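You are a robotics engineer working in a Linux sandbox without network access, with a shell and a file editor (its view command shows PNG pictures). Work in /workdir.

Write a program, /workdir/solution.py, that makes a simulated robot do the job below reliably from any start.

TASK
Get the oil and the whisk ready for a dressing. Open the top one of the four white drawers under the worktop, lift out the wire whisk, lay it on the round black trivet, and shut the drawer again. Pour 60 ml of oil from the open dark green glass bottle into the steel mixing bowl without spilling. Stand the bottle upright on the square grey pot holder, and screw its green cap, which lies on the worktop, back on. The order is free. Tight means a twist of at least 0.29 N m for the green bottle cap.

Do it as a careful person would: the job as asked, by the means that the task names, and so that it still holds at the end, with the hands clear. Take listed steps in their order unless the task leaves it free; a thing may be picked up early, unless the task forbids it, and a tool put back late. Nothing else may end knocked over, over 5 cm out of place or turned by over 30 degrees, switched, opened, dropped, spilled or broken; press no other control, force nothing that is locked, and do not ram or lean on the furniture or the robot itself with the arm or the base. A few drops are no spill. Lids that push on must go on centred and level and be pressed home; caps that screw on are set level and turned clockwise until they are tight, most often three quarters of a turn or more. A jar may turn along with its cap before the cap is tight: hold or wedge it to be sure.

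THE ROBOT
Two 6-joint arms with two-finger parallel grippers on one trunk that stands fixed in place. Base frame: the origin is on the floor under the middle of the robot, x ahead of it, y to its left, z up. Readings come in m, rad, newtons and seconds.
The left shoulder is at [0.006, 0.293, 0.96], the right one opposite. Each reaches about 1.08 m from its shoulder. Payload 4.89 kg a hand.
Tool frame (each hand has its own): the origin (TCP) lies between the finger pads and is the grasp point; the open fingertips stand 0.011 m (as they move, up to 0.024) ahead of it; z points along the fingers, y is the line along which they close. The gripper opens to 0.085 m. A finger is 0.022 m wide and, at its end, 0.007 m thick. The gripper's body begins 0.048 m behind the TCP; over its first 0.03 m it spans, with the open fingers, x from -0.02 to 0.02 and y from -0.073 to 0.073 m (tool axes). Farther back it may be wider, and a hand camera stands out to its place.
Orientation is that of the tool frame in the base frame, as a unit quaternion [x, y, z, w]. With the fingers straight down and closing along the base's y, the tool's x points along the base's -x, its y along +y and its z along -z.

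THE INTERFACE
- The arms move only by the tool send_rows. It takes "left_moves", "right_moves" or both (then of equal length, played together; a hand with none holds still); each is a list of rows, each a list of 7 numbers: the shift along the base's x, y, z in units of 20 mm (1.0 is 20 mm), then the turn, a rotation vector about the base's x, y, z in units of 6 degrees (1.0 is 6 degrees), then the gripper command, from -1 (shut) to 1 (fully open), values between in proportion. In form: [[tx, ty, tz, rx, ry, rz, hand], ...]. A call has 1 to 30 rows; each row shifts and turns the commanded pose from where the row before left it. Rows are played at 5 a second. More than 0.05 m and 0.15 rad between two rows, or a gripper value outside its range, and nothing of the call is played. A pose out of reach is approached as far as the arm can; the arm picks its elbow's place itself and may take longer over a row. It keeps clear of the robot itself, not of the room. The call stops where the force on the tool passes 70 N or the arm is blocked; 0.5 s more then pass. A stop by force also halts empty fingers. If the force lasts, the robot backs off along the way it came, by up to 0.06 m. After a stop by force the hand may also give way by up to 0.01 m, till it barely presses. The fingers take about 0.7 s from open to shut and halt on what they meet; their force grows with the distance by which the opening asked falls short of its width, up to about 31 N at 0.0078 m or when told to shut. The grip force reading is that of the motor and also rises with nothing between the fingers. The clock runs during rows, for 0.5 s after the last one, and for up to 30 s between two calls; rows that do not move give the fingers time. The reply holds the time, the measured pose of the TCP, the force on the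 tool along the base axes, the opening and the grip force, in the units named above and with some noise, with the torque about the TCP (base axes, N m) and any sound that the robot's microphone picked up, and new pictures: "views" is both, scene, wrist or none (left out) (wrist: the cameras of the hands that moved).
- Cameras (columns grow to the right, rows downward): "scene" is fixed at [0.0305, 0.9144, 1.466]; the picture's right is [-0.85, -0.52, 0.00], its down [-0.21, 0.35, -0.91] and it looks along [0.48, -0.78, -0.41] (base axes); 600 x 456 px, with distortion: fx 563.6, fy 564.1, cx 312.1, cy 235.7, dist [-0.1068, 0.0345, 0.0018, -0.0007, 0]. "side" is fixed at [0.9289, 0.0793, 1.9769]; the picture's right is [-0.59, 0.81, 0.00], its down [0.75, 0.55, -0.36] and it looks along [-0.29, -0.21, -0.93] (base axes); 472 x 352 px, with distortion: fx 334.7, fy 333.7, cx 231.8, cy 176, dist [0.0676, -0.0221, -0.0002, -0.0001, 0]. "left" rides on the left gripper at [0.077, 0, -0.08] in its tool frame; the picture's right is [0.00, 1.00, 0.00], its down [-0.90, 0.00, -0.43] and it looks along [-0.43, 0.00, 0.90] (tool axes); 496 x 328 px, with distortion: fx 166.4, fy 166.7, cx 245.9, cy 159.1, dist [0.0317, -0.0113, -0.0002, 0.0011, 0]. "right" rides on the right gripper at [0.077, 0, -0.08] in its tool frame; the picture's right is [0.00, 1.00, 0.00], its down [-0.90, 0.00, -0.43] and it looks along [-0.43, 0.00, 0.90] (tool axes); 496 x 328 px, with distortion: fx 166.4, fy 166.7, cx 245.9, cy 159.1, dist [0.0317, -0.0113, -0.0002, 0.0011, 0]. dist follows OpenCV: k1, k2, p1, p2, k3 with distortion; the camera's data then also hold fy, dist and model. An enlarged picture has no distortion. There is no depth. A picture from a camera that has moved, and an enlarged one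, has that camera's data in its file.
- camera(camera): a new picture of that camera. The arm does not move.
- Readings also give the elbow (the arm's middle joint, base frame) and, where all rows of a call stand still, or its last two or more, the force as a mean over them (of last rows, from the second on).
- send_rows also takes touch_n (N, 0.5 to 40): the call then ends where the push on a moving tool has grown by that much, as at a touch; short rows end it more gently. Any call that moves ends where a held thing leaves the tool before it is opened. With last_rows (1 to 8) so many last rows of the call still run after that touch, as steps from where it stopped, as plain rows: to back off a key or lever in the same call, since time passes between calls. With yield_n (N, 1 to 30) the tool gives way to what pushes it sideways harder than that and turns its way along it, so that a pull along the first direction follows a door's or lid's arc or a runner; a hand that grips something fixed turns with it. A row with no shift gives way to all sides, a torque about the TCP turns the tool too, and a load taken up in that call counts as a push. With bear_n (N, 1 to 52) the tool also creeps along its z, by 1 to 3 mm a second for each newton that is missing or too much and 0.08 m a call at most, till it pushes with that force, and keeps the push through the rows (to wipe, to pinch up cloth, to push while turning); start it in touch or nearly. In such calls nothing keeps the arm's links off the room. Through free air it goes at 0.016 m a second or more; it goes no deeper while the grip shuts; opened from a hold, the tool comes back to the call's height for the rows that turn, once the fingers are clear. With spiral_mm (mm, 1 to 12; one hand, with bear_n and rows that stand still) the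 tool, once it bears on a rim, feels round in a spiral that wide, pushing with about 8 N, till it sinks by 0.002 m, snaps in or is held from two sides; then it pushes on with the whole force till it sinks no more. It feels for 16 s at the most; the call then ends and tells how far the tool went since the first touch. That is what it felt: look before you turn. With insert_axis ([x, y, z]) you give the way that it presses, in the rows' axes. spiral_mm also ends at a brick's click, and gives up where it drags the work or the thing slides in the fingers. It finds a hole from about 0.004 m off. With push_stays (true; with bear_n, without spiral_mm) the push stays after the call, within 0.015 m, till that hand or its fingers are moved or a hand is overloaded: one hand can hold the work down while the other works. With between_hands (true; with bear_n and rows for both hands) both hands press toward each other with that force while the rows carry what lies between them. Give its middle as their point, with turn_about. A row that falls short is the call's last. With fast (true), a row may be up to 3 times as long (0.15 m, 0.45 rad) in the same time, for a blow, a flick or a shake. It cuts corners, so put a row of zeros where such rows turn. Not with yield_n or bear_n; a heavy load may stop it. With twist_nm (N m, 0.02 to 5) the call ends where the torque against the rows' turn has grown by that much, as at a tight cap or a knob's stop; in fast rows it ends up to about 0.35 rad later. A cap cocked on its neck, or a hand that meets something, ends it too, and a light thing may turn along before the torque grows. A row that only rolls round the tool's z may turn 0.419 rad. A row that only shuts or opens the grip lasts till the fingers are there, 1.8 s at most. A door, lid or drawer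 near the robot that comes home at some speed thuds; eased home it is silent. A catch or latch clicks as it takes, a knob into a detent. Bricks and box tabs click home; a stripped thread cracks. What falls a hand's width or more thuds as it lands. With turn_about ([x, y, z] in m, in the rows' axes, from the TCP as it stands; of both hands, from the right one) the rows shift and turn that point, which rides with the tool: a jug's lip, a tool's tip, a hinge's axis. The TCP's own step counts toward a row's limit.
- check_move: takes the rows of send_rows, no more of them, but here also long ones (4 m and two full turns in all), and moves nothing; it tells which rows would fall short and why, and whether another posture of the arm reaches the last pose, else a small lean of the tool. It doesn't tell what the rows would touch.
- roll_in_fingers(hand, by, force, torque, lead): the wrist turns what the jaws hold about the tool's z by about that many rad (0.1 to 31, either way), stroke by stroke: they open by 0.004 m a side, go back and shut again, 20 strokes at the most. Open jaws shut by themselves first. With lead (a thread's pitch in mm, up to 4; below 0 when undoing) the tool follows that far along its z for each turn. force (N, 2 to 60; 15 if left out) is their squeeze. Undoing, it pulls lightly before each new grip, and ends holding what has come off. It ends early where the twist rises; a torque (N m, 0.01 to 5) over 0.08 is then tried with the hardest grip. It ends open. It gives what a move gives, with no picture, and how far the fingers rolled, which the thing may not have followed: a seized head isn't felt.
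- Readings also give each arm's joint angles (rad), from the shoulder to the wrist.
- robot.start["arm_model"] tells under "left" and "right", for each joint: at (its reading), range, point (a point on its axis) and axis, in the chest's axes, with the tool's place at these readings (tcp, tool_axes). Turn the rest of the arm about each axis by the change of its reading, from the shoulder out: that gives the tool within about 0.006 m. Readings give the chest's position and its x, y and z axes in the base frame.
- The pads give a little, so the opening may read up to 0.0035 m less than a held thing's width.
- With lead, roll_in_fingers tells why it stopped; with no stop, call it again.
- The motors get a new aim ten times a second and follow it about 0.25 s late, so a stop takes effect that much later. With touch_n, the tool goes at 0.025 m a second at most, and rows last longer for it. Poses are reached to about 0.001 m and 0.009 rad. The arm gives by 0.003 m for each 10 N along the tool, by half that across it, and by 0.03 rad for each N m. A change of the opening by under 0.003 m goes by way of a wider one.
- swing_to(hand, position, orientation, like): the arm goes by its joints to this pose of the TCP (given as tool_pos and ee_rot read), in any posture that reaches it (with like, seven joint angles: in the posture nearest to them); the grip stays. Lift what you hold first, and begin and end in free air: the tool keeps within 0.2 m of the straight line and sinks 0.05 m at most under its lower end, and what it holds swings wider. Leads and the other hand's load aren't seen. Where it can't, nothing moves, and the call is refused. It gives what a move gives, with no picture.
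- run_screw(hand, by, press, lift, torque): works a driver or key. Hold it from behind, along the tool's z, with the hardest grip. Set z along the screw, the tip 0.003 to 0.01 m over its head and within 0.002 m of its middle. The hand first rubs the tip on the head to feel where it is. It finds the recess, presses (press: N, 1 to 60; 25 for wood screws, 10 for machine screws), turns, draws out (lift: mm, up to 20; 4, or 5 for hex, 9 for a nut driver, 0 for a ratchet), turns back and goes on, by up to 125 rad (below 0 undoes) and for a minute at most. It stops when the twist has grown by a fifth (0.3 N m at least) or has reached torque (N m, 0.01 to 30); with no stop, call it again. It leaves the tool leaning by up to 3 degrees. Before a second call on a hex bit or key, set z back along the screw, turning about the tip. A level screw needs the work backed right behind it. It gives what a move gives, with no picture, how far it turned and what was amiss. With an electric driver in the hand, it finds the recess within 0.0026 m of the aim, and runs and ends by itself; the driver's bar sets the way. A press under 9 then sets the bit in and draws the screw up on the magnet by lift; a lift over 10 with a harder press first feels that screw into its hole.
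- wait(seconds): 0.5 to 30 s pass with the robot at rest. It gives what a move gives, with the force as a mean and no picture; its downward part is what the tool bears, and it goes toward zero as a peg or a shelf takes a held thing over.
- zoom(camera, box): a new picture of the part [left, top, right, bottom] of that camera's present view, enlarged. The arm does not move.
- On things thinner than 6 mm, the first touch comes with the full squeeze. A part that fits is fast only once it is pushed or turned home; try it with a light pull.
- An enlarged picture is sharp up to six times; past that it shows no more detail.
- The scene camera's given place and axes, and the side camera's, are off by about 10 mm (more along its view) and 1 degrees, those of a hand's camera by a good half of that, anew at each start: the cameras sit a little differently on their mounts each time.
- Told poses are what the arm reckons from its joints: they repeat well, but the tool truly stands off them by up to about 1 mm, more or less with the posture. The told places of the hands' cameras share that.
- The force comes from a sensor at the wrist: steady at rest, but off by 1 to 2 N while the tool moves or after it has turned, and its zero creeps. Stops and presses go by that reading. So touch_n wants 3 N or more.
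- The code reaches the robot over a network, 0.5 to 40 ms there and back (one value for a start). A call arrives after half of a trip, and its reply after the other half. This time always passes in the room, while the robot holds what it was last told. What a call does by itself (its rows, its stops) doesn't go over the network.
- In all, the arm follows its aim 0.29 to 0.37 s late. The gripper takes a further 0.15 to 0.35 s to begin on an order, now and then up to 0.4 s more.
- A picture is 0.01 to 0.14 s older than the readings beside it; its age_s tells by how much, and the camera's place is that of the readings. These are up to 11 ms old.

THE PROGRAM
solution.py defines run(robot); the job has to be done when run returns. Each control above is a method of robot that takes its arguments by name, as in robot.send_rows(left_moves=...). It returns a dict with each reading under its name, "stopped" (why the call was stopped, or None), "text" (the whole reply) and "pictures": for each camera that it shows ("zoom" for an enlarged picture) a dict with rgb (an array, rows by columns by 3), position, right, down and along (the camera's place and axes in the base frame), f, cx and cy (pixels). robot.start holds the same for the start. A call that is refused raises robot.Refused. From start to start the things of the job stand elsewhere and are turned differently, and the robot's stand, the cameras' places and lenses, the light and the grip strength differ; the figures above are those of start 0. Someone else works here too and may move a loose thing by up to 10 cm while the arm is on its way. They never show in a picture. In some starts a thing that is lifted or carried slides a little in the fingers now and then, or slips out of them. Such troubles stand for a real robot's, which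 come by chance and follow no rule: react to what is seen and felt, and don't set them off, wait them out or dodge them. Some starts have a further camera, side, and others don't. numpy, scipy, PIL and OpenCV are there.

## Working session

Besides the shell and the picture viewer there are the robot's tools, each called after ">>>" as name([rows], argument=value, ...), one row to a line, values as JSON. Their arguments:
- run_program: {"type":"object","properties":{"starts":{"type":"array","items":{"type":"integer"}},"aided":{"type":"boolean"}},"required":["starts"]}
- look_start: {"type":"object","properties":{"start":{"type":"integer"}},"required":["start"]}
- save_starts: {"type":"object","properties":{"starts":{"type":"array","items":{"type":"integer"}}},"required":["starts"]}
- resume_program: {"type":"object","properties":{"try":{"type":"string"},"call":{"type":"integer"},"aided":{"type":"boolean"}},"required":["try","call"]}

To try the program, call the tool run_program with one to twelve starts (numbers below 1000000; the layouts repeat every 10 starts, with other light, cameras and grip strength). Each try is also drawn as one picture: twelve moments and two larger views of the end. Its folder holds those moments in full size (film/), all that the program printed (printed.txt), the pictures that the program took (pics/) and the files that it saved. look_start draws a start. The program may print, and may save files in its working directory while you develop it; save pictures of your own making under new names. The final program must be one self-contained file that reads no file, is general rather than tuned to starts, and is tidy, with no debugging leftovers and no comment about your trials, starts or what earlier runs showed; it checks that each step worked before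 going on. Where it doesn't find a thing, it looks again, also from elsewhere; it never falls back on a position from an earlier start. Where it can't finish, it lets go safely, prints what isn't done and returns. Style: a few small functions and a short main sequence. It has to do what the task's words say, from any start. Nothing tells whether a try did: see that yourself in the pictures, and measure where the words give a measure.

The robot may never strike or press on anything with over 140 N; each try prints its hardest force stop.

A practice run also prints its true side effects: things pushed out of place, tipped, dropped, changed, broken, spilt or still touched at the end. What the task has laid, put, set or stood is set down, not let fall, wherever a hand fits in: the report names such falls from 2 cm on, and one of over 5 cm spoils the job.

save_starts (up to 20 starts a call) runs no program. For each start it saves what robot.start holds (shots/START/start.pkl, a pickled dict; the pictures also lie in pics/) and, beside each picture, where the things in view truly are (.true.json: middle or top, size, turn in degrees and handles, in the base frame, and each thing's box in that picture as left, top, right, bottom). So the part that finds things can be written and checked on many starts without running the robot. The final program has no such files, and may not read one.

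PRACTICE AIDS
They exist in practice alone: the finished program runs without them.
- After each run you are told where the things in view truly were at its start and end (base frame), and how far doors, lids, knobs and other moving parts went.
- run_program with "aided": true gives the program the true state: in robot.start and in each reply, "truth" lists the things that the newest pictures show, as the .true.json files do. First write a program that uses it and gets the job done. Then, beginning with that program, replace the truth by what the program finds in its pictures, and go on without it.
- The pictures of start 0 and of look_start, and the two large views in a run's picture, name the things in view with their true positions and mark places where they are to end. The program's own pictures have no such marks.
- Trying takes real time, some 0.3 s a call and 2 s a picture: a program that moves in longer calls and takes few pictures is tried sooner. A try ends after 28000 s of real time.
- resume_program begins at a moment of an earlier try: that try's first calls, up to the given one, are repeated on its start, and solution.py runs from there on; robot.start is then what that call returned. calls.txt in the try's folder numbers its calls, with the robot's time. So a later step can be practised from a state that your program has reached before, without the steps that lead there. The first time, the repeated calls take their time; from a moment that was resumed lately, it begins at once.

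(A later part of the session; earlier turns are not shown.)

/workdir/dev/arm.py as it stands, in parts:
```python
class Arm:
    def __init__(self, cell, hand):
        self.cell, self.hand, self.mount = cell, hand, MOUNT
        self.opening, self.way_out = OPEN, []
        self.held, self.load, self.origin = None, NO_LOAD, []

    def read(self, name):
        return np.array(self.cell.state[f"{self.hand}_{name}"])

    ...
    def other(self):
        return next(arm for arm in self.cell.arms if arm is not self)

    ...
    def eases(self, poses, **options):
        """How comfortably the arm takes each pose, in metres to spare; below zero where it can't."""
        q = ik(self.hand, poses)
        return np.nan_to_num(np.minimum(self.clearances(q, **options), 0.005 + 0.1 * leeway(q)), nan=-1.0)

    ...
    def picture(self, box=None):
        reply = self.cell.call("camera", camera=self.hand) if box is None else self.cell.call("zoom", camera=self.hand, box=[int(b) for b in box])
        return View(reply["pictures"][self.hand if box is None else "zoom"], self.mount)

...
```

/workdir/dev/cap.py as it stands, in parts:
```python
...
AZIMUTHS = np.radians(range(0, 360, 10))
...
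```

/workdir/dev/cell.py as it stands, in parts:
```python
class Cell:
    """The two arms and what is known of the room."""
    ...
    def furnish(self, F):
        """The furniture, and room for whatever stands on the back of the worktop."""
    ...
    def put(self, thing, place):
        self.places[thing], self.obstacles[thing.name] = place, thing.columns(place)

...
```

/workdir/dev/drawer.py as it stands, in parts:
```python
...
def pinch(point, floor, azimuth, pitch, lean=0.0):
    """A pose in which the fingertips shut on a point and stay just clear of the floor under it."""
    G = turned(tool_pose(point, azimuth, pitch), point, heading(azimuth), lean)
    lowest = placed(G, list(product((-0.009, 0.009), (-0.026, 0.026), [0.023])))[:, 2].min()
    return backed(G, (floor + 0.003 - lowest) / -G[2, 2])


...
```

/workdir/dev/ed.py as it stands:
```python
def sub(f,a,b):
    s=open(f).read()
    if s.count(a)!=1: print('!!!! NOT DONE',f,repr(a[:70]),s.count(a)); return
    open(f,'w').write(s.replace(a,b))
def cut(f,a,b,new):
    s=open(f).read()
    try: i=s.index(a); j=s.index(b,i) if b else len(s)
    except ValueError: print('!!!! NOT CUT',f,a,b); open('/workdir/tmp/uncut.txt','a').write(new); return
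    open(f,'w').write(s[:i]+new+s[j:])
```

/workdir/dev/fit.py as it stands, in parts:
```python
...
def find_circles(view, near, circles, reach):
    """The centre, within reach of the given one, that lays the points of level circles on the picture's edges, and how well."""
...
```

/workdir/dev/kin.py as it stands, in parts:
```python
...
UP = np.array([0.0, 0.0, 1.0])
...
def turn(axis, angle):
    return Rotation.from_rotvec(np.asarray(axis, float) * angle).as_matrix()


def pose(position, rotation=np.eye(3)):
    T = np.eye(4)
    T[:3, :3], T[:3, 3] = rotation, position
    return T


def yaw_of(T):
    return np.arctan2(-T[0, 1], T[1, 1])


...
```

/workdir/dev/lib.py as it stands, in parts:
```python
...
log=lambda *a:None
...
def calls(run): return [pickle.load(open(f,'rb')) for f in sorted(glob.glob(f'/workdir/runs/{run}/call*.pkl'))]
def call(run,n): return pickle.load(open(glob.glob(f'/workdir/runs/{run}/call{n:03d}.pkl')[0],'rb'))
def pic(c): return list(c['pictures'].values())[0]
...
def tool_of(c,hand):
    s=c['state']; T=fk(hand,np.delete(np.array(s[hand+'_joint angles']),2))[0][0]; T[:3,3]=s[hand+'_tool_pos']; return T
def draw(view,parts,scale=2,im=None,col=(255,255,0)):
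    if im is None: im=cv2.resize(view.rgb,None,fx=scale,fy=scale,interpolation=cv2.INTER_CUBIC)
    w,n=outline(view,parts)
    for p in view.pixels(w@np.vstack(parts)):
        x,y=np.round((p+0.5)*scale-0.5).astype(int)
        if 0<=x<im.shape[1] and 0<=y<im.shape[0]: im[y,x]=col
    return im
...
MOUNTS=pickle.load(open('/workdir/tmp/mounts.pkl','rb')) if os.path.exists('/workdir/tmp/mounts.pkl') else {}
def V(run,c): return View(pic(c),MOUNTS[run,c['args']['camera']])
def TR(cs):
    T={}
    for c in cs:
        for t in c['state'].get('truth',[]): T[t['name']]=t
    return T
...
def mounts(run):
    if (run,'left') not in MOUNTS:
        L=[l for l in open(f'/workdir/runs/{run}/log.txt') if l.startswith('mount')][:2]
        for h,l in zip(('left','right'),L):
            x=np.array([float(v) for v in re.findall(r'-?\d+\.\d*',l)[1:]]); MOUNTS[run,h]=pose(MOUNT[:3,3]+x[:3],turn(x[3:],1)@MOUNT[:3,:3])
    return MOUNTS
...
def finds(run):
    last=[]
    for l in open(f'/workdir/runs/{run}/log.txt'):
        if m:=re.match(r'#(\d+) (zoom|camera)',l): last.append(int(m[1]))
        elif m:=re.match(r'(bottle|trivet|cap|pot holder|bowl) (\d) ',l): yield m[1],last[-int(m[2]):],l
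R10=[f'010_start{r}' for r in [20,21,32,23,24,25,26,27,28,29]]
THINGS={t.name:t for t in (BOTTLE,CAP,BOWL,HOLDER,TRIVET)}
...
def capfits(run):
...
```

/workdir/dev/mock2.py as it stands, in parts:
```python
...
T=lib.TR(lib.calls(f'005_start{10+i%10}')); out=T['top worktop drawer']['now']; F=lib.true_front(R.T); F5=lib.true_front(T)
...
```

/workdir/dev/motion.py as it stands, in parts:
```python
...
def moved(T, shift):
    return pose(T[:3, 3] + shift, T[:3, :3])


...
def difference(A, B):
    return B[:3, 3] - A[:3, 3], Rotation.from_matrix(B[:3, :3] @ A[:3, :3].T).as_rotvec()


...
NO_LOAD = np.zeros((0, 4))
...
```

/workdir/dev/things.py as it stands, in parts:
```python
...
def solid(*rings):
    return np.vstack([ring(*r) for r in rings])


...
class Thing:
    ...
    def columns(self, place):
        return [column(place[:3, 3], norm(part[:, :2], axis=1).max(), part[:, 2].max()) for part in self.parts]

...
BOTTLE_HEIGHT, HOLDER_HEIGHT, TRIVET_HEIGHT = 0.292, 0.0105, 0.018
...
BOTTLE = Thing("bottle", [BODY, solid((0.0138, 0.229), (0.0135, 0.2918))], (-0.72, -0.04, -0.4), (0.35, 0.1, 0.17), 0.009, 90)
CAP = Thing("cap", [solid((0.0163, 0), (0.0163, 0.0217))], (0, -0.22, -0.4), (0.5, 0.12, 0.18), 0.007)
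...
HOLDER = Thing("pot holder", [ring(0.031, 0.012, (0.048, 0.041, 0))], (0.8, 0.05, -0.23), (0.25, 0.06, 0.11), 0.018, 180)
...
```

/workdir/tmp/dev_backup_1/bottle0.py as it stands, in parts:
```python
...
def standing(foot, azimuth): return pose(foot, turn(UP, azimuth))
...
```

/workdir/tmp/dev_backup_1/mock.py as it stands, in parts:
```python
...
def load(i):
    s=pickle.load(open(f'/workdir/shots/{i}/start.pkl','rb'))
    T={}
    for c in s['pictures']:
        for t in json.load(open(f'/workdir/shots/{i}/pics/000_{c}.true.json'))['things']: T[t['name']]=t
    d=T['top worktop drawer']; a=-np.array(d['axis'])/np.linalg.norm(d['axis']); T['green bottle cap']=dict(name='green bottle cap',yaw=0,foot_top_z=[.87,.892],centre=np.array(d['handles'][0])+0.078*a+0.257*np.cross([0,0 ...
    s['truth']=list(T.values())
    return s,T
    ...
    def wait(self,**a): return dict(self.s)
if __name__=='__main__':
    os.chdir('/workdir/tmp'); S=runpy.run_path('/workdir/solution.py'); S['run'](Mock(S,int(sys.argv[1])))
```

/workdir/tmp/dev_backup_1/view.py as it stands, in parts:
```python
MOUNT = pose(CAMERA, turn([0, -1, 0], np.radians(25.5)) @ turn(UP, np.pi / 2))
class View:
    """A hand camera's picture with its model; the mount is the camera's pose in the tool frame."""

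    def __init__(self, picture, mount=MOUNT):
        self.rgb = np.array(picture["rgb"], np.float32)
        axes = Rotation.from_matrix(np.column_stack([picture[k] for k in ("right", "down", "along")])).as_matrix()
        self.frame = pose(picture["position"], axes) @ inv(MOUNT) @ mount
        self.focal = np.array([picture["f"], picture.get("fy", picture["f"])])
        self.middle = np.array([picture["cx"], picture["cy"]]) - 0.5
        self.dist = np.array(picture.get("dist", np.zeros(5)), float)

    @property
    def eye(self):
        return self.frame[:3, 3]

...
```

View /workdir/tmp/a.png

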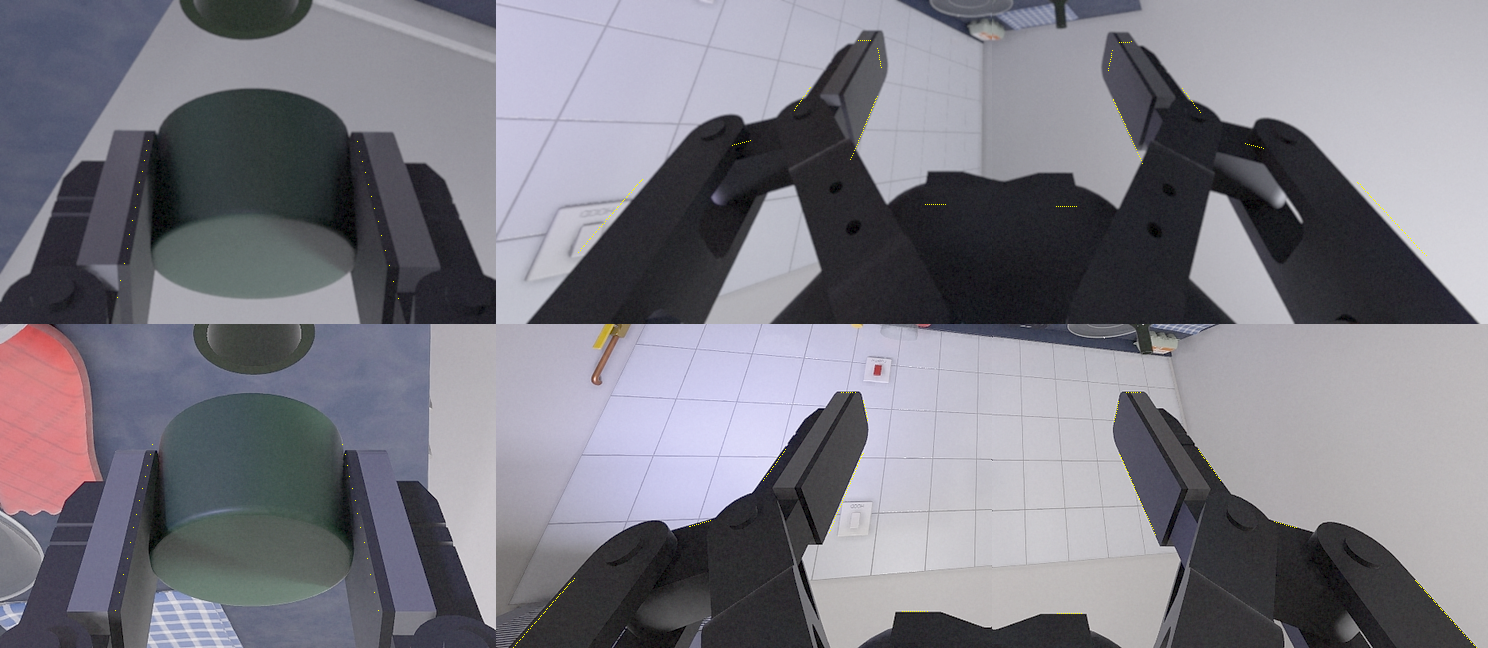

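```bash
cd /workdir/dev; cat > t.py <<'EOF'
from lib import *
for run in sorted(os.path.basename(p) for p in glob.glob('../runs/01[0-4]*')):
    out={}
    for f in sorted(glob.glob(f'/workdir/runs/{run}/call*.pkl'))[:6]:
        c=pickle.load(open(f,'rb')); h=c['args']['camera']; v=View(pic(c)); d=difference(MOUNT,np.linalg.inv(tool_of(c,h))@v.frame)
        out.setdefault(h,np.concatenate([d[0]*1000,d[1]*1000,[pic(c)['f']]]).round(1))
    if max(np.abs(o[:3]).max() for o in out.values())>.3 or run.endswith('44'): print(run,*out.values())
for p in sorted(glob.glob('../shots/*/start.pkl')):
    s=pickle.load(open(p,'rb'))
    for h in('left','right'):
        d=difference(MOUNT,np.linalg.inv(tool_of({'state':s},h))@View(s['pictures'][h]).frame)
        if np.abs(d[0]).max()>.0003: print(p,h,d)
EOF
python3 t.py
```

```text
010_start20 [ -0.3   0.1   0.6   0.5   0.8   0.  166.4] [  0.5   0.3  -0.3  -0.4   2.2   1.  166.4]
010_start21 [  0.5  -0.2   0.1   0.8   0.1  -0.1 166.4] [ -0.4  -0.1   0.8  -0.1   0.5   0.9 166.4]
010_start23 [ -0.4   0.2   0.8   1.5  -1.3  -0.8 166.4] [  0.2  -0.1  -0.    0.7   0.1  -1.3 166.4]
010_start24 [  0.1   0.3  -0.   -0.5   2.5  -1.  166.4] [  0.5  -0.3   0.5  -2.6   1.2  -0.5 166.4]
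010_start25 [  0.5  -0.    0.2   0.2  -0.1   0.7 166.4] [ -0.1  -0.4   0.3   0.1  -0.    0.5 166.4]
010_start26 [  0.5  -0.2  -0.    0.3   1.7  -0.4 166.4] [  0.    0.3   0.6   0.2   0.9   0.7 166.4]
010_start27 [  0.3  -0.5   0.3   1.    0.9   0.1 166.4] [ -0.2   0.5   0.5   0.5   1.    1.  166.4]
010_start28 [ -0.2   0.5   0.5   1.5   1.1  -0.4 166.4] [  0.4  -0.7   0.1  -0.6   0.5  -0.  166.4]
010_start29 [  0.3  -0.5  -0.   -1.5   0.2   0.  166.4] [ -0.3   0.2   0.4  -1.7  -1.4   1.4 166.4]
010_start32 [  0.1  -0.4   0.4  -0.    1.7   1.  166.4] [ -0.    0.6   0.2  -2.2   3.5   1.3 166.4]
011_start30 [  0.3   0.7   0.3  -1.9  -0.   -0.4 166.4] [ -0.4  -0.4   0.1  -1.5   0.9  -2.7 166.4]
011_start31 [  0.4  -0.2  -0.2  -2.9   0.5  -0.2 166.4] [ -0.2  -0.2   0.7  -2.4  -1.9   0.6 166.4]
011_start33 [ -0.2   0.4   0.5  -1.6   1.2  -3.1 166.4] [  0.6  -0.3  -0.1  -1.    1.1  -0.3 166.4]
011_start34 [ -0.2   0.6   0.5   1.4  -0.7  -0.3 166.4] [  0.5   0.1   0.1   1.7  -0.7   0.2 166.4]
011_start35 [  0.1  -0.7   0.4   0.1   1.5   0.7 166.4] [  0.3   0.5   0.4  -0.4  -1.    0.4 166.4]
011_start36 [ -0.3   0.2   0.8  -0.6  -0.9  -0.4 166.4] [  0.1  -0.2  -0.2   0.3  -0.1   0.1 166.4]
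011_start37 [  0.8  -0.4   0.2   0.7   0.8  -1.2 166.4] [ -0.4  -0.1   0.5   0.3   2.1  -0.1 166.4]
011_start38 [  0.8  -0.    0.3   0.7   0.6   0.8 166.4] [ -0.2   0.2   0.3   0.4   1.9   0.9 166.4]
011_start39 [ -0.1   0.3   0.5   0.3  -0.2  -0.9 166.4] [  0.4  -0.3  -0.2   0.3   0.2  -0.5 166.4]
011_start42 [  0.   -0.3   0.    3.3   0.5   0.2 166.4] [ -0.2   0.3   0.5   1.6   0.5  -1.1 166.4]
012_start40 [  0.4  -0.   -0.2   0.4  -1.2  -0.9 166.4] [ -0.1  -0.1   0.4   0.5   0.2  -0.4 166.4]
012_start41 [ -0.1   0.1   0.3  -1.2  -0.7   0.3 166.4] [  0.7  -0.3   0.1   0.   -1.3   0.3 166.4]
012_start43 [ -0.2  -0.2   0.9  -0.2  -0.2   1.7 166.4] [  0.3   0.2   0.2  -0.8   0.6   0.7 166.4]
012_start44 [ -0.   -0.6   0.2  -0.2   1.2   0.3 166.4] [ -0.    0.4   0.5   1.3  -0.7   1.2 166.4]
012_start45 [  0.4   0.3   0.1   0.5  -0.2  -0.7 166.4] [  0.2  -0.3   0.4   1.4   0.1   0.7 166.4]
012_start46 [  0.3   0.3  -0.2   1.3   0.8  -1.5 166.4] [ -0.5  -0.3   0.4  -0.3   1.7  -1.1 166.4]
012_start47 [ -0.    0.1   0.9  -1.6  -1.7   0.8 166.4] [  0.2  -0.   -0.1  -2.1   2.8  -0.4 166.4]
012_start48 [  0.4   0.4   0.3   0.4   1.   -1.  166.4] [  0.   -0.4   0.6  -1.    0.8  -0.5 166.4]
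012_start49 [  0.1  -0.4   0.6   0.2   0.3   1.1 166.4] [ -0.1   0.4   0.4  -0.1   0.9  -0.  166.4]
012_start52 [ -0.5  -0.1   0.6   1.5  -0.5  -0.1 166.4] [  0.1   0.1   0.    1.1   0.5  -0.4 166.4]
013_start45 [  0.4   0.3   0.1   0.5  -0.2  -0.7 166.4] [  0.1  -0.1   0.3   0.8   1.3  -0.7 166.4]
013_start54 [ -0.1  -0.3   0.7  -0.3   0.5  -1.8 166.4] [  0.6   0.6  -0.1   1.7  -0.5  -0.6 166.4]
013_start59 [  0.7  -0.5  -0.   -0.6   1.1   0.6 166.4] [ -0.2   0.4   0.6   1.7   0.    0.3 166.4]
014_start44 [ -0.   -0.6   0.2  -0.2   1.2   0.3 166.4] [  0.1   0.3   0.3   0.1   0.2   2.2 166.4]
014_start45 [  0.4   0.3   0.1   0.5  -0.2  -0.7 166.4] [  0.1  -0.2   0.3   1.5   1.   -0.3 166.4]
014_start50 [  0.5  -0.3   0.2  -0.8   0.9   1.  166.4] [ -0.6   0.3   0.5  -1.    1.1   1.4 166.4]
014_start51 [ -0.3  -0.2   0.5   1.    0.2   0.5 166.4] [  0.    0.3  -0.3  -0.5   0.2  -0.1 166.4]
014_start53 [  0.3  -0.4   0.3   2.1   0.4  -1.5 166.4] [  0.    0.7   0.7   2.   -0.8  -0.9 166.4]
014_start56 [  0.2   0.5   0.1  -0.6   0.9   1.2 166.4] [ -0.1  -0.2   0.2  -0.4   0.1   1.1 166.4]
014_start57 [ -0.5  -0.1   0.8   1.8  -0.8  -1.3 166.4] [  0.4   0.4   0.1   0.9   0.3  -0.2 166.4]
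014_start58 [ -0.3   0.1   0.6   0.7   1.5  -0.5 166.4] [ -0.6  -0.1   7.5  -1.6   0.2  -0.3 166.4]
014_start62 [ -0.4   0.1   0.7   1.2   1.7  -0.1 166.4] [  0.3  -0.1  -0.4  -0.2   3.    1.  166.4]
014_start64 [ -0.2  -0.1   0.5   0.2   0.7   1.5 166.4] [  0.8  -0.1  -0.1  -1.5  -0.6   1.8 166.4]
014_start65 [  0.1   0.1   0.3   0.1   0.9  -2.7 166.4] [  0.2  -0.5   0.1  -1.1   0.9  -1.6 166.4]
014_start69 [  0.3   0.4   0.2   0.6  -0.2   0.9 166.4] [ -0.3  -0.2   0.6  -0.2   0.5   2.9 166.4]
../shots/0/start.pkl left (array([ 0.0003, -0.0002,  0.0004]), array([0.0011, 0.0001, 0.0003]))
../shots/0/start.pkl right (array([-0.0002,  0.0005,  0.0004]), array([0.001 , 0.0004, 0.0011]))
../shots/1/start.pkl left (array([ 0.0004, -0.0002,  0.0006]), array([ 0.0003, -0.0003,  0.0006]))
../shots/1/start.pkl right (array([-0.0006,  0.0005,  0.0002]), array([-0.0005,  0.0023,  0.0006]))
../shots/10/start.pkl left (array([-0.    ,  0.0006,  0.0001]), array([ 0.0012, -0.0005,  0.0007]))
../shots/10/start.pkl right (array([-0.0003, -0.0002,  0.0004]), array([ 0.0005, -0.0012,  0.0023]))
../shots/11/start.pkl left (array([-0.0005,  0.0004,  0.0005]), array([-0.0016, -0.0005, -0.001 ]))
../shots/11/start.pkl right (array([-0.0002, -0.0006,  0.0004]), array([-0.0008,  0.0001, -0.0022]))
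../shots/12/start.pkl left (array([-0.0005,  0.    ,  0.0003]), array([ 0.0014, -0.0011,  0.0009]))
../shots/12/start.pkl right (array([-0.0001, -0.0004,  0.0003]), array([ 0.0003, -0.0006,  0.0003]))
../shots/13/start.pkl right (array([0.0001, 0.0006, 0.0003]), array([-0.002 ,  0.0002, -0.0014]))
../shots/14/start.pkl left (array([0.0003, 0.    , 0.0005]), array([ 0.0003,  0.0006, -0.002 ]))
../shots/14/start.pkl right (array([-0.0007, -0.0003,  0.0006]), array([ 0.0009,  0.0009, -0.0028]))
../shots/15/start.pkl left (array([0.0004, 0.0006, 0.0005]), array([0.0006, 0.0013, 0.0012]))
../shots/15/start.pkl right (array([-0.0004, -0.0003,  0.0004]), array([-0.0003,  0.0013,  0.0025]))
../shots/16/start.pkl left (array([ 0.    , -0.0004,  0.0004]), array([ 0.0008, -0.0012,  0.0005]))
../shots/16/start.pkl right (array([0.0001, 0.0003, 0.0002]), array([-0.0004,  0.0008,  0.0022]))
../shots/17/start.pkl left (array([ 0.    , -0.0005,  0.0003]), array([0.0009, 0.0002, 0.0006]))
../shots/17/start.pkl right (array([-0.0006,  0.0004,  0.0002]), array([-0.0001, -0.0004,  0.0018]))
../shots/18/start.pkl left (array([-0.    ,  0.0006,  0.0001]), array([ 0.001 , -0.001 ,  0.0001]))
../shots/18/start.pkl right (array([-0.0003, -0.0005,  0.0003]), array([ 0.0017, -0.0011, -0.0009]))
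../shots/19/start.pkl left (array([0.0003, 0.0003, 0.0001]), array([ 0.0013,  0.0013, -0.0003]))
../shots/19/start.pkl right (array([-0.0007,  0.0001,  0.0001]), array([-0.0006, -0.0001,  0.0015]))
../shots/2/start.pkl left (array([-0.0006,  0.0001,  0.0002]), array([0.0007, 0.0008, 0.0001]))
../shots/2/start.pkl right (array([-0.0001, -0.0006,  0.0001]), array([-0.0006,  0.0023, -0.0004]))
../shots/3/start.pkl right (array([-0.0004, -0.0001,  0.0004]), array([ 0.001 , -0.0021, -0.0003]))
../shots/4/start.pkl left (array([0.    , 0.0006, 0.0004]), array([-0.0002,  0.0018,  0.0016]))
../shots/4/start.pkl right (array([-0.0005, -0.0002,  0.0002]), array([-0.0024,  0.0022,  0.0007]))
../shots/5/start.pkl left (array([-0.    , -0.0002,  0.0009]), array([ 0.0015, -0.0006, -0.0014]))
../shots/5/start.pkl right (array([0.0003, 0.0004, 0.0003]), array([ 0.001 , -0.0003, -0.0019]))
../shots/6/start.pkl left (array([0.    , 0.0008, 0.0003]), array([ 0.0002,  0.0004, -0.0004]))
../shots/6/start.pkl right (array([-0.0002, -0.0008,  0.0004]), array([-0.0009, -0.0014,  0.0003]))
../shots/7/start.pkl left (array([-0.0004,  0.0001,  0.0005]), array([ 0.0004,  0.0006, -0.0003]))
../shots/7/start.pkl right (array([ 0.0002, -0.0004,  0.0002]), array([0.0012, 0.0014, 0.0001]))
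../shots/8/start.pkl left (array([ 0.0005, -0.0002,  0.0003]), array([-0.0003, -0.0008,  0.0002]))
../shots/8/start.pkl right (array([-0.0002,  0.0004,  0.0002]), array([-0.0014, -0.0003, -0.0006]))
../shots/9/start.pkl left (array([-0.0001, -0.0005,  0.0005]), array([-0.0002,  0.0003, -0.0016]))
../shots/9/start.pkl right (array([0.0004, 0.0004, 0.0002]), array([ 0.    , -0.0004, -0.0014]))
```

```bash
cd /workdir/dev; cat > t.py <<'EOF'
from lib import *
for run in ['014_start44','014_start62']:
    D=[]
    for c in calls(run):
        h=c['args']['camera']; v=View(pic(c)); T=tool_of(c,h); d=difference(MOUNT,np.linalg.inv(T)@v.frame)
        Q=pose(T[:3,3],Rotation.from_quat(c['state'][h+'_ee_rot']).as_matrix()); e=difference(MOUNT,np.linalg.inv(Q)@v.frame)
        D.append([h=='left',c['state']['time_s'],*d[0]*1000,*d[1]*1000,*e[1]*1000])
    D=np.array(D); print(D[:6].round(1)); print(c['state'][h+'_ee_rot'],c['state'][h+'_joint angles'],c['state']['chest position'],c['state']['chest axes'])
    for k in(0,1): print(D[D[:,0]==k,2:].mean(0).round(1),D[D[:,0]==k,2:].std(0).round(1))
EOF
python3 t.py; cat errs.py; cat mock2.py
```

```text
[[ 1.   3.  -0.  -0.6  0.2 -0.2  1.2  0.3  1.   1.6  2.2]
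 [ 1.   3.  -0.  -0.6  0.2 -0.2  1.2  0.3  1.   1.6  2.2]
 [ 1.   3.  -0.  -0.6  0.2 -0.2  1.2  0.3  1.   1.6  2.2]
 [ 0.   6.5  0.1  0.3  0.3  0.1  0.2  2.2  1.8  0.9  1.7]
 [ 0.   6.5  0.1  0.3  0.3  0.1  0.2  2.2  1.8  0.9  1.7]
 [ 0.   6.5  0.1  0.3  0.3  0.1  0.2  2.2  1.8  0.9  1.7]]
[-0.062, 0.856, 0.04, 0.511] [0.852, 0.833, 0.0, 1.297, 3.084, 2.176, 0.387] [0.0001, -0.0, 0.9602] [[1.0, 0.0, 0.0], [0.0, 1.0, 0.0], [0.0, 0.0, 1.0]]
[-0.3  0.1  0.3 -0.4 -0.1  1.7  0.3  0.3  1.4] [0.3 0.2 0.2 1.1 0.4 0.9 0.9 0.6 0.7]
[ 0.1 -0.5  0.2  0.   0.   0.8 -0.2  0.7  1.8] [0.1 0.2 0.1 0.8 1.6 0.9 0.8 0.8 0.9]
[[ 1.   3.1 -0.4  0.1  0.7  1.2  1.7 -0.1 -0.6 -0.2 -0.6]
 [ 1.   3.1 -0.4  0.1  0.7  1.3  1.7 -0.1 -0.6 -0.2 -0.5]
 [ 1.   3.1 -0.4  0.1  0.7  1.3  1.7 -0.1 -0.6 -0.2 -0.5]
 [ 0.   6.4  0.3 -0.1 -0.4 -0.2  3.   1.   0.1  2.7  0.1]
 [ 0.   6.4  0.3 -0.1 -0.4 -0.2  3.   1.   0.1  2.7  0.1]
 [ 0.   6.4  0.3 -0.1 -0.4 -0.2  3.   1.   0.1  2.7  0.1]]
[0.012, 0.862, -0.01, 0.507] [0.71, 0.766, 0.0, 1.41, 3.129, 2.149, 0.377] [0.0002, 0.0001, 0.9601] [[1.0, 0.0, 0.0], [0.0, 1.0, 0.0], [0.0, 0.0, 1.0]]
[-0.1  0.2 -0.   0.5  0.9 -0.5  0.6  1.   0.9] [0.5 0.3 0.2 1.  0.7 0.9 0.5 0.5 0.5]
[-0.2  0.3  0.6  1.5  1.   0.3  0.4  0.9 -0.7] [0.2 0.2 0.1 1.  0.9 0.7 0.6 1.  0.9]
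from lib import *
import sys
pre=sys.argv[1]
for run in sorted(glob.glob(f'/workdir/runs/{pre}_start*')):
    run=os.path.basename(run); out=[]
    T={}
    for name,ns,l in finds(run):
        for n in ns:
            for t in call(run,n)['state'].get('truth',[]): T[t['name']]=t
        x=[float(v) for v in re.findall(r'-?\d+\.\d*',l)]
        t=T.get(NAMES[name])
        if t is None: continue
        e=norm(np.array(x[2:4])-t['centre'][:2])
        q=x[0]*x[1]
        if e>.1 and q<.15: continue
        out.append(f"{name[:3]}#{ns[0]}/{len(ns)} q{q:.2f} e{e*1000:.0f}"+(f" y{(np.degrees(x[4])-t['yaw']+45)%90-45:.0f}" if name in('bottle','pot holder') else ''))
    print(run,' | '.join(out))
"""kinematic run of solution.py with perception stubbed"""
import sys,os,time,numpy as np
from mock import *
os.makedirs(f'/workdir/tmp/m{sys.argv[1]}',exist_ok=True); os.chdir(f'/workdir/tmp/m{sys.argv[1]}')
S={}; exec(compile(open('/workdir/solution.py').read(),'/workdir/solution.py','exec'),S)
NAMES={'bottle':'olive oil bottle','cap':'green bottle cap','bowl':'steel mixing bowl','pot holder':'pot holder','trivet':'trivet'}
i=int(sys.argv[1]); S['MOCK']=True
class M(Mock):
    def send_rows(self,**a):
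        if 'twist_nm' in a and getattr(self,'tw',0)>12: a={k:v[:2] if 'moves' in k else v for k,v in a.items()}
        r=Mock.send_rows(self,**a); self.tw=getattr(self,'tw',0)+('twist_nm' in a); r['stopped']='as was asked' if a.get('touch_n',10)!=10 or 'twist_nm' in a and self.tw>13 else None
        for h in ('left','right'):
            if h+'_moves' in a:
                g=(a[h+'_moves'][-1][6]+1)/2*.085
                if g>0: self.s[h+'_width']=g
                r[h+'_width']=self.s[h+'_width']
        return r
R=M(S,i%10)
import lib
T=lib.TR(lib.calls(f'005_start{10+i%10}')); out=T['top worktop drawer']['now']; F=lib.true_front(R.T); F5=lib.true_front(T)
W0=F@S['pose']([out,0,0])@np.linalg.inv(F5)@lib.true_pose(T['whisk'])
rng=np.random.default_rng(i)
def locate(cell,thing,scouts):
    P=cell.places.get(thing)
    if P is None:
        P=lib.true_pose(R.T[NAMES[thing.name]])
        if i>=10 and thing.name==list(NAMES)[(i//10-1)%5]:
            rad={'bottle':.045,'cap':.017,'bowl':.11,'pot holder':.09,'trivet':.09}
            for _ in range(1000):
                Q=S['moved'](P,S['heading'](rng.uniform(0,7))*rng.uniform(.05,.1)); a,u=(np.linalg.inv(F)@Q)[:2,3]
                if a>.0135+rad[thing.name] and u>-.26+rad[thing.name] and all(np.linalg.norm(Q[:2,3]-R.T[NAMES[n]]['centre'][:2])>rad[n]+rad[thing.name] for n in rad if n!=thing.name): P=Q; print('moved',thing.name,round(a,2),round(u,2)); break
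    cell.put(thing,P); return True
S['Cell'].seek=locate
S['Arm'].look=lambda *a,**k:None
S['check_hold']=lambda *a:None
S['whisk_on_trivet']=lambda *a:True
S['see_cap_and_mouth']=lambda cell,arm:((arm.pose@np.linalg.inv(arm.hold))[:3,3],cell.places[S['BOTTLE']][:3,3]+[0,0,.292])
class Gauge:
    def __init__(s,*a): s.v=-70
    def read(s): s.v+=4; return min(max(s.v,0),60)
S['Gauge']=Gauge
S['find_whisk']=lambda *a:None
def calibrate(arm): arm.go(S['mirrored'](arm.hand, S['tool_pose']([0.42, -0.3, 1.38], .3,.87)))
S['calibrate']=calibrate; S['find_counter']=lambda c:F
seize=S['Arm'].seize
def sz(self,name,way_in,widths,*a):
    g=self.grip
    def grip(o): R.s[self.hand+'_width']=np.mean(widths); return g(o)
    self.grip=grip
    try: seize(self,name,way_in,widths,*a)
    finally: del self.grip
S['Arm'].seize=sz
init=S['Cell'].__init__
def ini(self,r): init(self,r); S['CELL']=self
S['Cell'].__init__=ini
S['find_whisk']=lambda v,F_,floor: (.8,S['moved'](W0,-S['CELL'].drawn*F[:3,0])) if floor[0,0,2]<.8 else (0,None)
exec(open('/workdir/dev/stubs.py').read()) if os.path.exists('/workdir/dev/stubs.py') else None
t=time.time(); S['run'](R); print(i,'sim',round(R.s['time_s']),'cpu',round(time.time()-t))
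```

```bash
cd /workdir/dev; python3 - <<'EOF'
from ed import *
sub('view.py','''"""A hand camera's picture with its model; the mount is the camera's pose in the tool frame."""

    def __init__(self, picture, mount=MOUNT):''','''"""A hand camera's picture with its model; the offset leads from the camera's told pose to its true one."""

    def __init__(self, picture, offset=np.eye(4)):''')
sub('view.py','axes) @ inv(MOUNT) @ mount','axes) @ offset')
sub('arm.py','''        self.held, self.load, self.origin = None, NO_LOAD, []

    def read''','''        self.held, self.load, self.origin = None, NO_LOAD, []
        self.told_mount = inv(self.pose) @ View(cell.robot.start["pictures"][hand]).frame

    def read''')
sub('arm.py','''else "zoom"], self.mount)''','''else "zoom"], inv(self.told_mount) @ self.mount)''')
sub('lib.py',"def V(run,c): return View(pic(c),MOUNTS[run,c['args']['camera']])","def V(run,c): return View(pic(c),inv(MOUNT)@MOUNTS[run,c['args']['camera']])")
EOF
cat mock.py; grep -E "^(front|trivet|bowl)" ../runs/014_start50/log.txt | cut -c1-140; cat > t.py <<'EOF'
from lib import *
def rebuild(run,n):
    c=call(run,n)
    class R: start=dict(c['state'],pictures={'left':pic(c),'right':pic(c)})
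    cell=Cell(R); 
    for l in open(f'/workdir/runs/{run}/log.txt'):
        x=[float(v) for v in re.findall(r'-?\d+\.\d*',l)]
        if l.startswith(f'#{n+1} '): break
        if l.startswith('front'): cell.furnish(standing(*x[4:7],z=0)); cell.draw(0); del cell.obstacles['unseen']
        if m:=re.match(r'(bottle|trivet|cap|pot holder|bowl) (\d) ',l):
            if x[0]*x[1]>.25: cell.put(THINGS[m[1]],standing(*x[2:5]))
    return cell
if __name__=='__main__':
  for run in('014_start50','012_start40'):
    n=[ns for name,ns,l in finds(run) if name=='cap'][2][-1]; cell=rebuild(run,n)
    B=moved(cell.places[HOLDER],HOLDER_HEIGHT*UP); C=cell.places[CAP]; print(run,{t.name:p[:2,3] for t,p in cell.places.items()})
    for arm,pitch in product(cell.arms,(90,80,70,62,55,48)):
        grips=np.array([pinch(0.012 * UP, 0, azimuth, np.radians(pitch)) for azimuth in AZIMUTHS])
        options = dict(ignore=["cap", "pot holder", "worktop", "bottle"], extra=BOTTLE.columns(B), other=arm.other.resting, load=NO_LOAD, opening=0.055)
        e = np.minimum(arm.eases(C @ grips, **options), arm.eases(moved(C, 0.06 * UP) @ grips, **options))
        overs = [pose(B[:3, 3] + (BOTTLE_HEIGHT + z) * UP) @ grips for z in (-0.022, 0.035)]
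        f = np.min([arm.eases(poses, ignore=["bottle"], other=arm.other.resting, load=NO_LOAD, opening=0.05) for poses in overs], 0)
        print(arm.hand,pitch,'pick',' '.join(f'{10*k}:{1000*e[k]:.0f}' for k in range(36) if e[k]>-.02),'| over',' '.join(f'{10*k}:{1000*f[k]:.0f}' for k in range(36) if f[k]>-.02))
EOF
python3 t.py; sed -n '2,14p' t.py | grep -v __name__ >> lib.py; tail -3 lib.py
```

```text
import pickle, json, sys, runpy, os
import numpy as np
from scipy.spatial.transform import Rotation
def load(i):
    s=pickle.load(open(f'/workdir/shots/{i}/start.pkl','rb'))
    T={}
    for c in s['pictures']:
        for t in json.load(open(f'/workdir/shots/{i}/pics/000_{c}.true.json'))['things']: T[t['name']]=t
    d=T['top worktop drawer']; a=-np.array(d['axis'])/np.linalg.norm(d['axis']); T['green bottle cap']=dict(name='green bottle cap',yaw=0,foot_top_z=[.87,.892],centre=np.array(d['handles'][0])+0.078*a+0.257*np.cross([0,0,1],a)+[0,0,.119])
    s['truth']=list(T.values())
    return s,T
class Mock:
    class Refused(Exception): pass
    def __init__(self,S,i):
        self.S=S; self.start,self.T=load(i); self.s={k:v for k,v in self.start.items() if k!='pictures'}; self.s['text']=''
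        self.P={h:S['pose'](self.s[h+'_tool_pos'],Rotation.from_quat(self.s[h+'_ee_rot']).as_matrix()) for h in ('left','right')}
    def send_rows(self,**a):
        for h in ('left','right'):
            for r in a.get(h+'_moves',[]):
                r=np.array(r); assert np.linalg.norm(r[:3])<=2.5 and np.linalg.norm(r[3:6])*6<=np.degrees(0.42), r
                P=self.P[h]=self.S['pose'](self.P[h][:3,3]+r[:3]*.02,Rotation.from_rotvec(np.radians(r[3:6]*6)).as_matrix()@self.P[h][:3,:3])
                self.s['time_s']=round(self.s['time_s']+0.2,1)
            if h+'_moves' in a:
                q=self.S['ik'](h,P)[0]; self.s[h+'_joint angles']=np.insert(q,2,0); self.s[h+'_tool_pos']=P[:3,3].round(4); self.s[h+'_ee_rot']=Rotation.from_matrix(P[:3,:3]).as_quat()
        self.s['time_s']+=0.5
        return dict(self.s)
    def camera(self,**a): return dict(stopped=None,text='',pictures={})
    zoom=camera
    def wait(self,**a): return dict(self.s)
if __name__=='__main__':
    os.chdir('/workdir/tmp'); S=runpy.run_path('/workdir/solution.py'); S['run'](Mock(S,int(sys.argv[1])))
front [ 0.647  -0.1443 -0.8116] 1.077576 [ 0.6538 -0.1507 -0.7843] 0.9823386125180913
bowl 2 0.6 0.68 [ 1.0628 -0.3042 -0.0605] 0.5
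trivet 2 0.65 0.4 [ 0.6597 -0.3825  0.1513] 0.34
trivet 2 0.25 0.16 [ 1.5052 -0.4174 -0.155 ] 0.09
trivet 2 0.64 0.41 [ 0.6596 -0.3823  0.1566] 0.35
trivet 1 0.55 0.72 [ 0.6547 -0.3685 -0.0256] 0.33
bowl 2 0.6 0.69 [ 1.0619 -0.3032  0.089 ] 0.47
bowl 1 0.64 1.0 [ 1.064  -0.3053 -0.0327] 0.58
bowl 1 0.57 0.97 [ 1.0646 -0.3056  0.0609] 0.49
014_start50 {'pot holder': array([ 0.802 , -0.1346]), 'bottle': array([ 0.8016, -0.1292]), 'bowl': array([ 1.0646, -0.3056]), 'trivet': array([ 0.6547, -0.3685]), 'cap': array([ 0.8884, -0.0258])}
left 90 pick  | over 
left 80 pick  | over 
left 70 pick 0:19 10:16 20:1 30:-12 290:20 300:20 310:20 320:20 330:20 340:20 350:20 | over 
left 62 pick 0:14 10:13 20:-3 280:20 290:20 300:20 310:20 320:20 330:20 340:20 350:18 | over 
left 55 pick 0:11 10:7 20:-0 270:11 280:20 290:20 300:20 310:20 320:20 330:20 340:20 350:18 | over 300:7 310:21 320:26 330:25 340:17
left 48 pick 0:9 10:2 20:-1 30:-20 270:20 280:20 290:20 300:20 310:20 320:20 330:20 340:20 350:18 | over 0:20 290:29 300:43 310:51 320:54 330:53 340:48 350:38
right 90 pick  | over 
right 80 pick  | over 0:7 10:11 20:12 30:11 40:6
right 70 pick 30:-19 | over 0:56 10:59 20:59 30:58 40:55 50:50 60:42 70:31 80:13 320:17 330:33 340:44 350:51
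right 62 pick 0:-8 10:-1 20:-3 | over 0:78 10:81 20:82 30:81 40:78 50:73 60:65 70:54 80:38 90:11 310:18 320:41 330:55 340:65 350:73
right 55 pick 0:7 10:7 20:-0 350:-9 | over 0:81 10:88 20:88 30:88 40:88 50:88 60:81 70:69 80:53 90:29 310:35 320:42 330:50 340:59 350:69
right 48 pick 0:9 10:2 20:-1 30:-20 90:-19 100:-14 110:-16 320:-17 330:-15 340:-8 350:4 | over 0:78 10:88 20:88 30:88 40:88 50:85 60:75 70:69 80:65 90:42 300:14 310:25 320:31 330:40 340:51 350:64
012_start40 {'pot holder': array([ 0.8031, -0.1382]), 'bottle': array([ 0.8067, -0.1383]), 'bowl': array([ 1.0652, -0.3069]), 'trivet': array([ 0.6551, -0.372 ]), 'cap': array([ 0.8906, -0.0284])}
left 90 pick  | over 
left 80 pick  | over 
left 70 pick 0:20 10:20 20:7 30:-7 290:10 300:20 310:20 320:20 330:20 340:20 350:20 | over 
left 62 pick 0:17 10:14 20:4 30:-17 280:15 290:20 300:20 310:20 320:20 330:20 340:20 350:20 | over 
left 55 pick 0:14 10:9 20:6 30:-14 280:20 290:20 300:20 310:20 320:20 330:20 340:20 350:20 | over 310:18 320:23 330:21 340:13
left 48 pick 0:12 10:5 20:2 30:-13 280:20 290:20 300:20 310:20 320:20 330:20 340:20 350:20 | over 0:15 290:26 300:41 310:49 320:52 330:51 340:45 350:35
right 90 pick  | over 
right 80 pick  | over 0:8 10:12 20:13 30:11 40:6
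right 70 pick 30:-19 | over 0:56 10:59 20:60 30:59 40:55 50:50 60:42 70:31 80:12 320:18 330:34 340:44 350:51
right 62 pick 0:-13 10:-4 20:2 30:-17 | over 0:78 10:81 20:82 30:81 40:78 50:73 60:65 70:53 80:37 90:10 310:20 320:41 330:56 340:66 350:73
right 55 pick 0:1 10:9 20:6 30:-14 350:-15 | over 0:81 10:88 20:88 30:88 40:88 50:88 60:80 70:69 80:53 90:28 310:36 320:43 330:50 340:59 350:70
right 48 pick 0:12 10:5 20:2 30:-13 100:-15 110:-16 320:-16 330:-16 340:-11 350:-1 | over 0:78 10:88 20:88 30:88 40:88 50:84 60:75 70:68 80:65 90:41 300:16 310:25 320:32 330:40 340:51 350:64
            if x[0]*x[1]>.25: cell.put(THINGS[m[1]],standing(*x[2:5]))
    return cell
  for run in('014_start50','012_start40'):
```

```bash
cd /workdir/dev; sed -i '$d' lib.py; cat > t.py <<'EOF'
from lib import *
RIMS=solid((0.0163, 0), (0.016, 0.0217))*1.01
for run in sorted(os.path.basename(p) for p in glob.glob('../runs/01[34]*')):
  mounts(run)
  for f in capfits(run)[:3]:
    c=call(run,f['ns'][0]); h=c['args']['camera']; v=V(run,c); G=tool_of(c,h); w=V(run,call(run,f['ns'][1]))
    if run.endswith('58'): v.frame=w.frame=G@MOUNTS[run,h]
    cp=TR([c])['green bottle cap']
    p,_=find_circles(v,f['ecap'],RIMS,(.008,.008,.007))
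    p,q,l=max([(*find_circles(v,p,RIMS@turn(G[:3,1],l).T,(.003,)*3),l) for l in np.radians(range(-9,10,3))],key=itemgetter(1))
    m0,q0=find_circles(w,f['emouth'],solid((0.0136, 0), (0.0106, 0)),(.012,.012,0))
    m,q1=find_circles(w,m0,solid((0.0136, 0), (0.0106, 0)),(.006,.006,.005))
    used=f['mouth']-f['cap']; fin=used[:2]+(f['sunk'][1][1:3] if len(f['sunk'])>1 else 0)
    print(run,'pitch',round(np.degrees(np.arcsin(-G[2,2]))),'az',round(np.degrees(yaw_of(G))),round(np.degrees(l)),'capz',round((p[2]+.011-cp['centre'][2])*1000,1),'mouthz',round((m[2]-m0[2])*1000,1),round(q0,2),round(q1,2),'used',(used[:2]*1000).round(1),'new',((m0-p)[:2]*1000).round(1),'free',((m-p)[:2]*1000).round(1),'final',(fin*1000).round(1),[round(s[0]*1000,1) for s in f['sunk']])
EOF
python3 t.py
```

```text
014_start44 pitch 90 az 0 0 capz -0.1 mouthz -1.3 0.85 0.85 used [-3.6 -6.4] new [-4.7 -6.2] free [-4.  -6.2] final [-3.6 -6.4] [14.3]
014_start45 pitch 80 az 40 -3 capz -1.2 mouthz -3.5 0.71 0.74 used [2.2 1.6] new [0.5 0.1] free [2.4 1.5] final [2.2 1.6] [14.9]
014_start51 pitch 70 az 41 6 capz -0.7 mouthz -0.2 0.73 0.73 used [-0.1 -2.5] new [ 1.3 -1.2] free [ 1.4 -1.2] final [-0.9 -2.3] [-0.8, -0.4]
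014_start51 pitch 70 az 40 3 capz -0.5 mouthz -0.5 0.75 0.75 used [-1.1 -3.9] new [-0.7 -3.2] free [-0.4 -3.1] final [-1.  -3.3] [0.1, 0.6]
014_start51 pitch 70 az 40 -3 capz -0.8 mouthz -0.5 0.73 0.73 used [-1.7 -1.6] new [-3.4 -3.3] free [-3.1 -3. ] final [-1.7 -1.6] [15.9]
014_start53 pitch 80 az 30 0 capz -1.1 mouthz -1.0 0.87 0.87 used [-0.7 -2.9] new [-1.6 -3.4] free [-1.  -3.2] final [-0.7 -2.9] [15.7]
014_start56 pitch 62 az 10 0 capz 1.0 mouthz -0.8 0.66 0.67 used [ 3.4 -1.2] new [ 2.4 -1.4] free [ 3.3 -1.3] final [ 0.8 -1.4] [-0.9, 14.7]
014_start57 pitch 62 az 20 0 capz 0.0 mouthz 0.0 0.71 0.71 used [-2.9  2.8] new [-4.   2.5] free [-4.   2.5] final [-2.9  2.8] [15.8]
014_start58 pitch 62 az 70 0 capz 0.3 mouthz -1.0 0.66 0.67 used [-0.8 -4.9] new [1.4 1.2] free [1.8 2.3] final [-1.7 -5.1] [5.0, 5.4]
014_start58 pitch 62 az 70 0 capz 0.7 mouthz -0.9 0.67 0.68 used [-0.3 -2.7] new [2.1 3.8] free [2.4 4.8] final [-1.8 -2. ] [4.7, 5.2]
014_start58 pitch 62 az 80 0 capz 0.7 mouthz -1.2 0.67 0.68 used [-0.6 -2.7] new [0.6 3.9] free [0.8 5.1] final [-1.7 -1.8] [5.1, 5.3]
014_start62 pitch 70 az 80 0 capz 0.5 mouthz -1.9 0.67 0.71 used [0.3 5.7] new [0.1 4.8] free [0.4 6.7] final [0.3 5.7] [14.5]
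014_start64 pitch 90 az 0 -3 capz -0.5 mouthz 0.9 0.97 0.98 used [-5.7  1.6] new [-8.2  1.4] free [-8.8  1.4] final [-5.9  1.1] [-1.1, 14.5]
014_start65 pitch 80 az 30 0 capz 0.7 mouthz -2.6 0.74 0.77 used [3.8 0.5] new [ 2.7 -0. ] free [4.5 0.9] final [3.8 0.5] [13.9]
014_start69 pitch 90 az 0 0 capz 0.2 mouthz 1.2 0.65 0.65 used [3.4 3. ] new [2.6 2.9] free [2.  2.8] final [0.2 1.5] [-0.8, 14.9]
```

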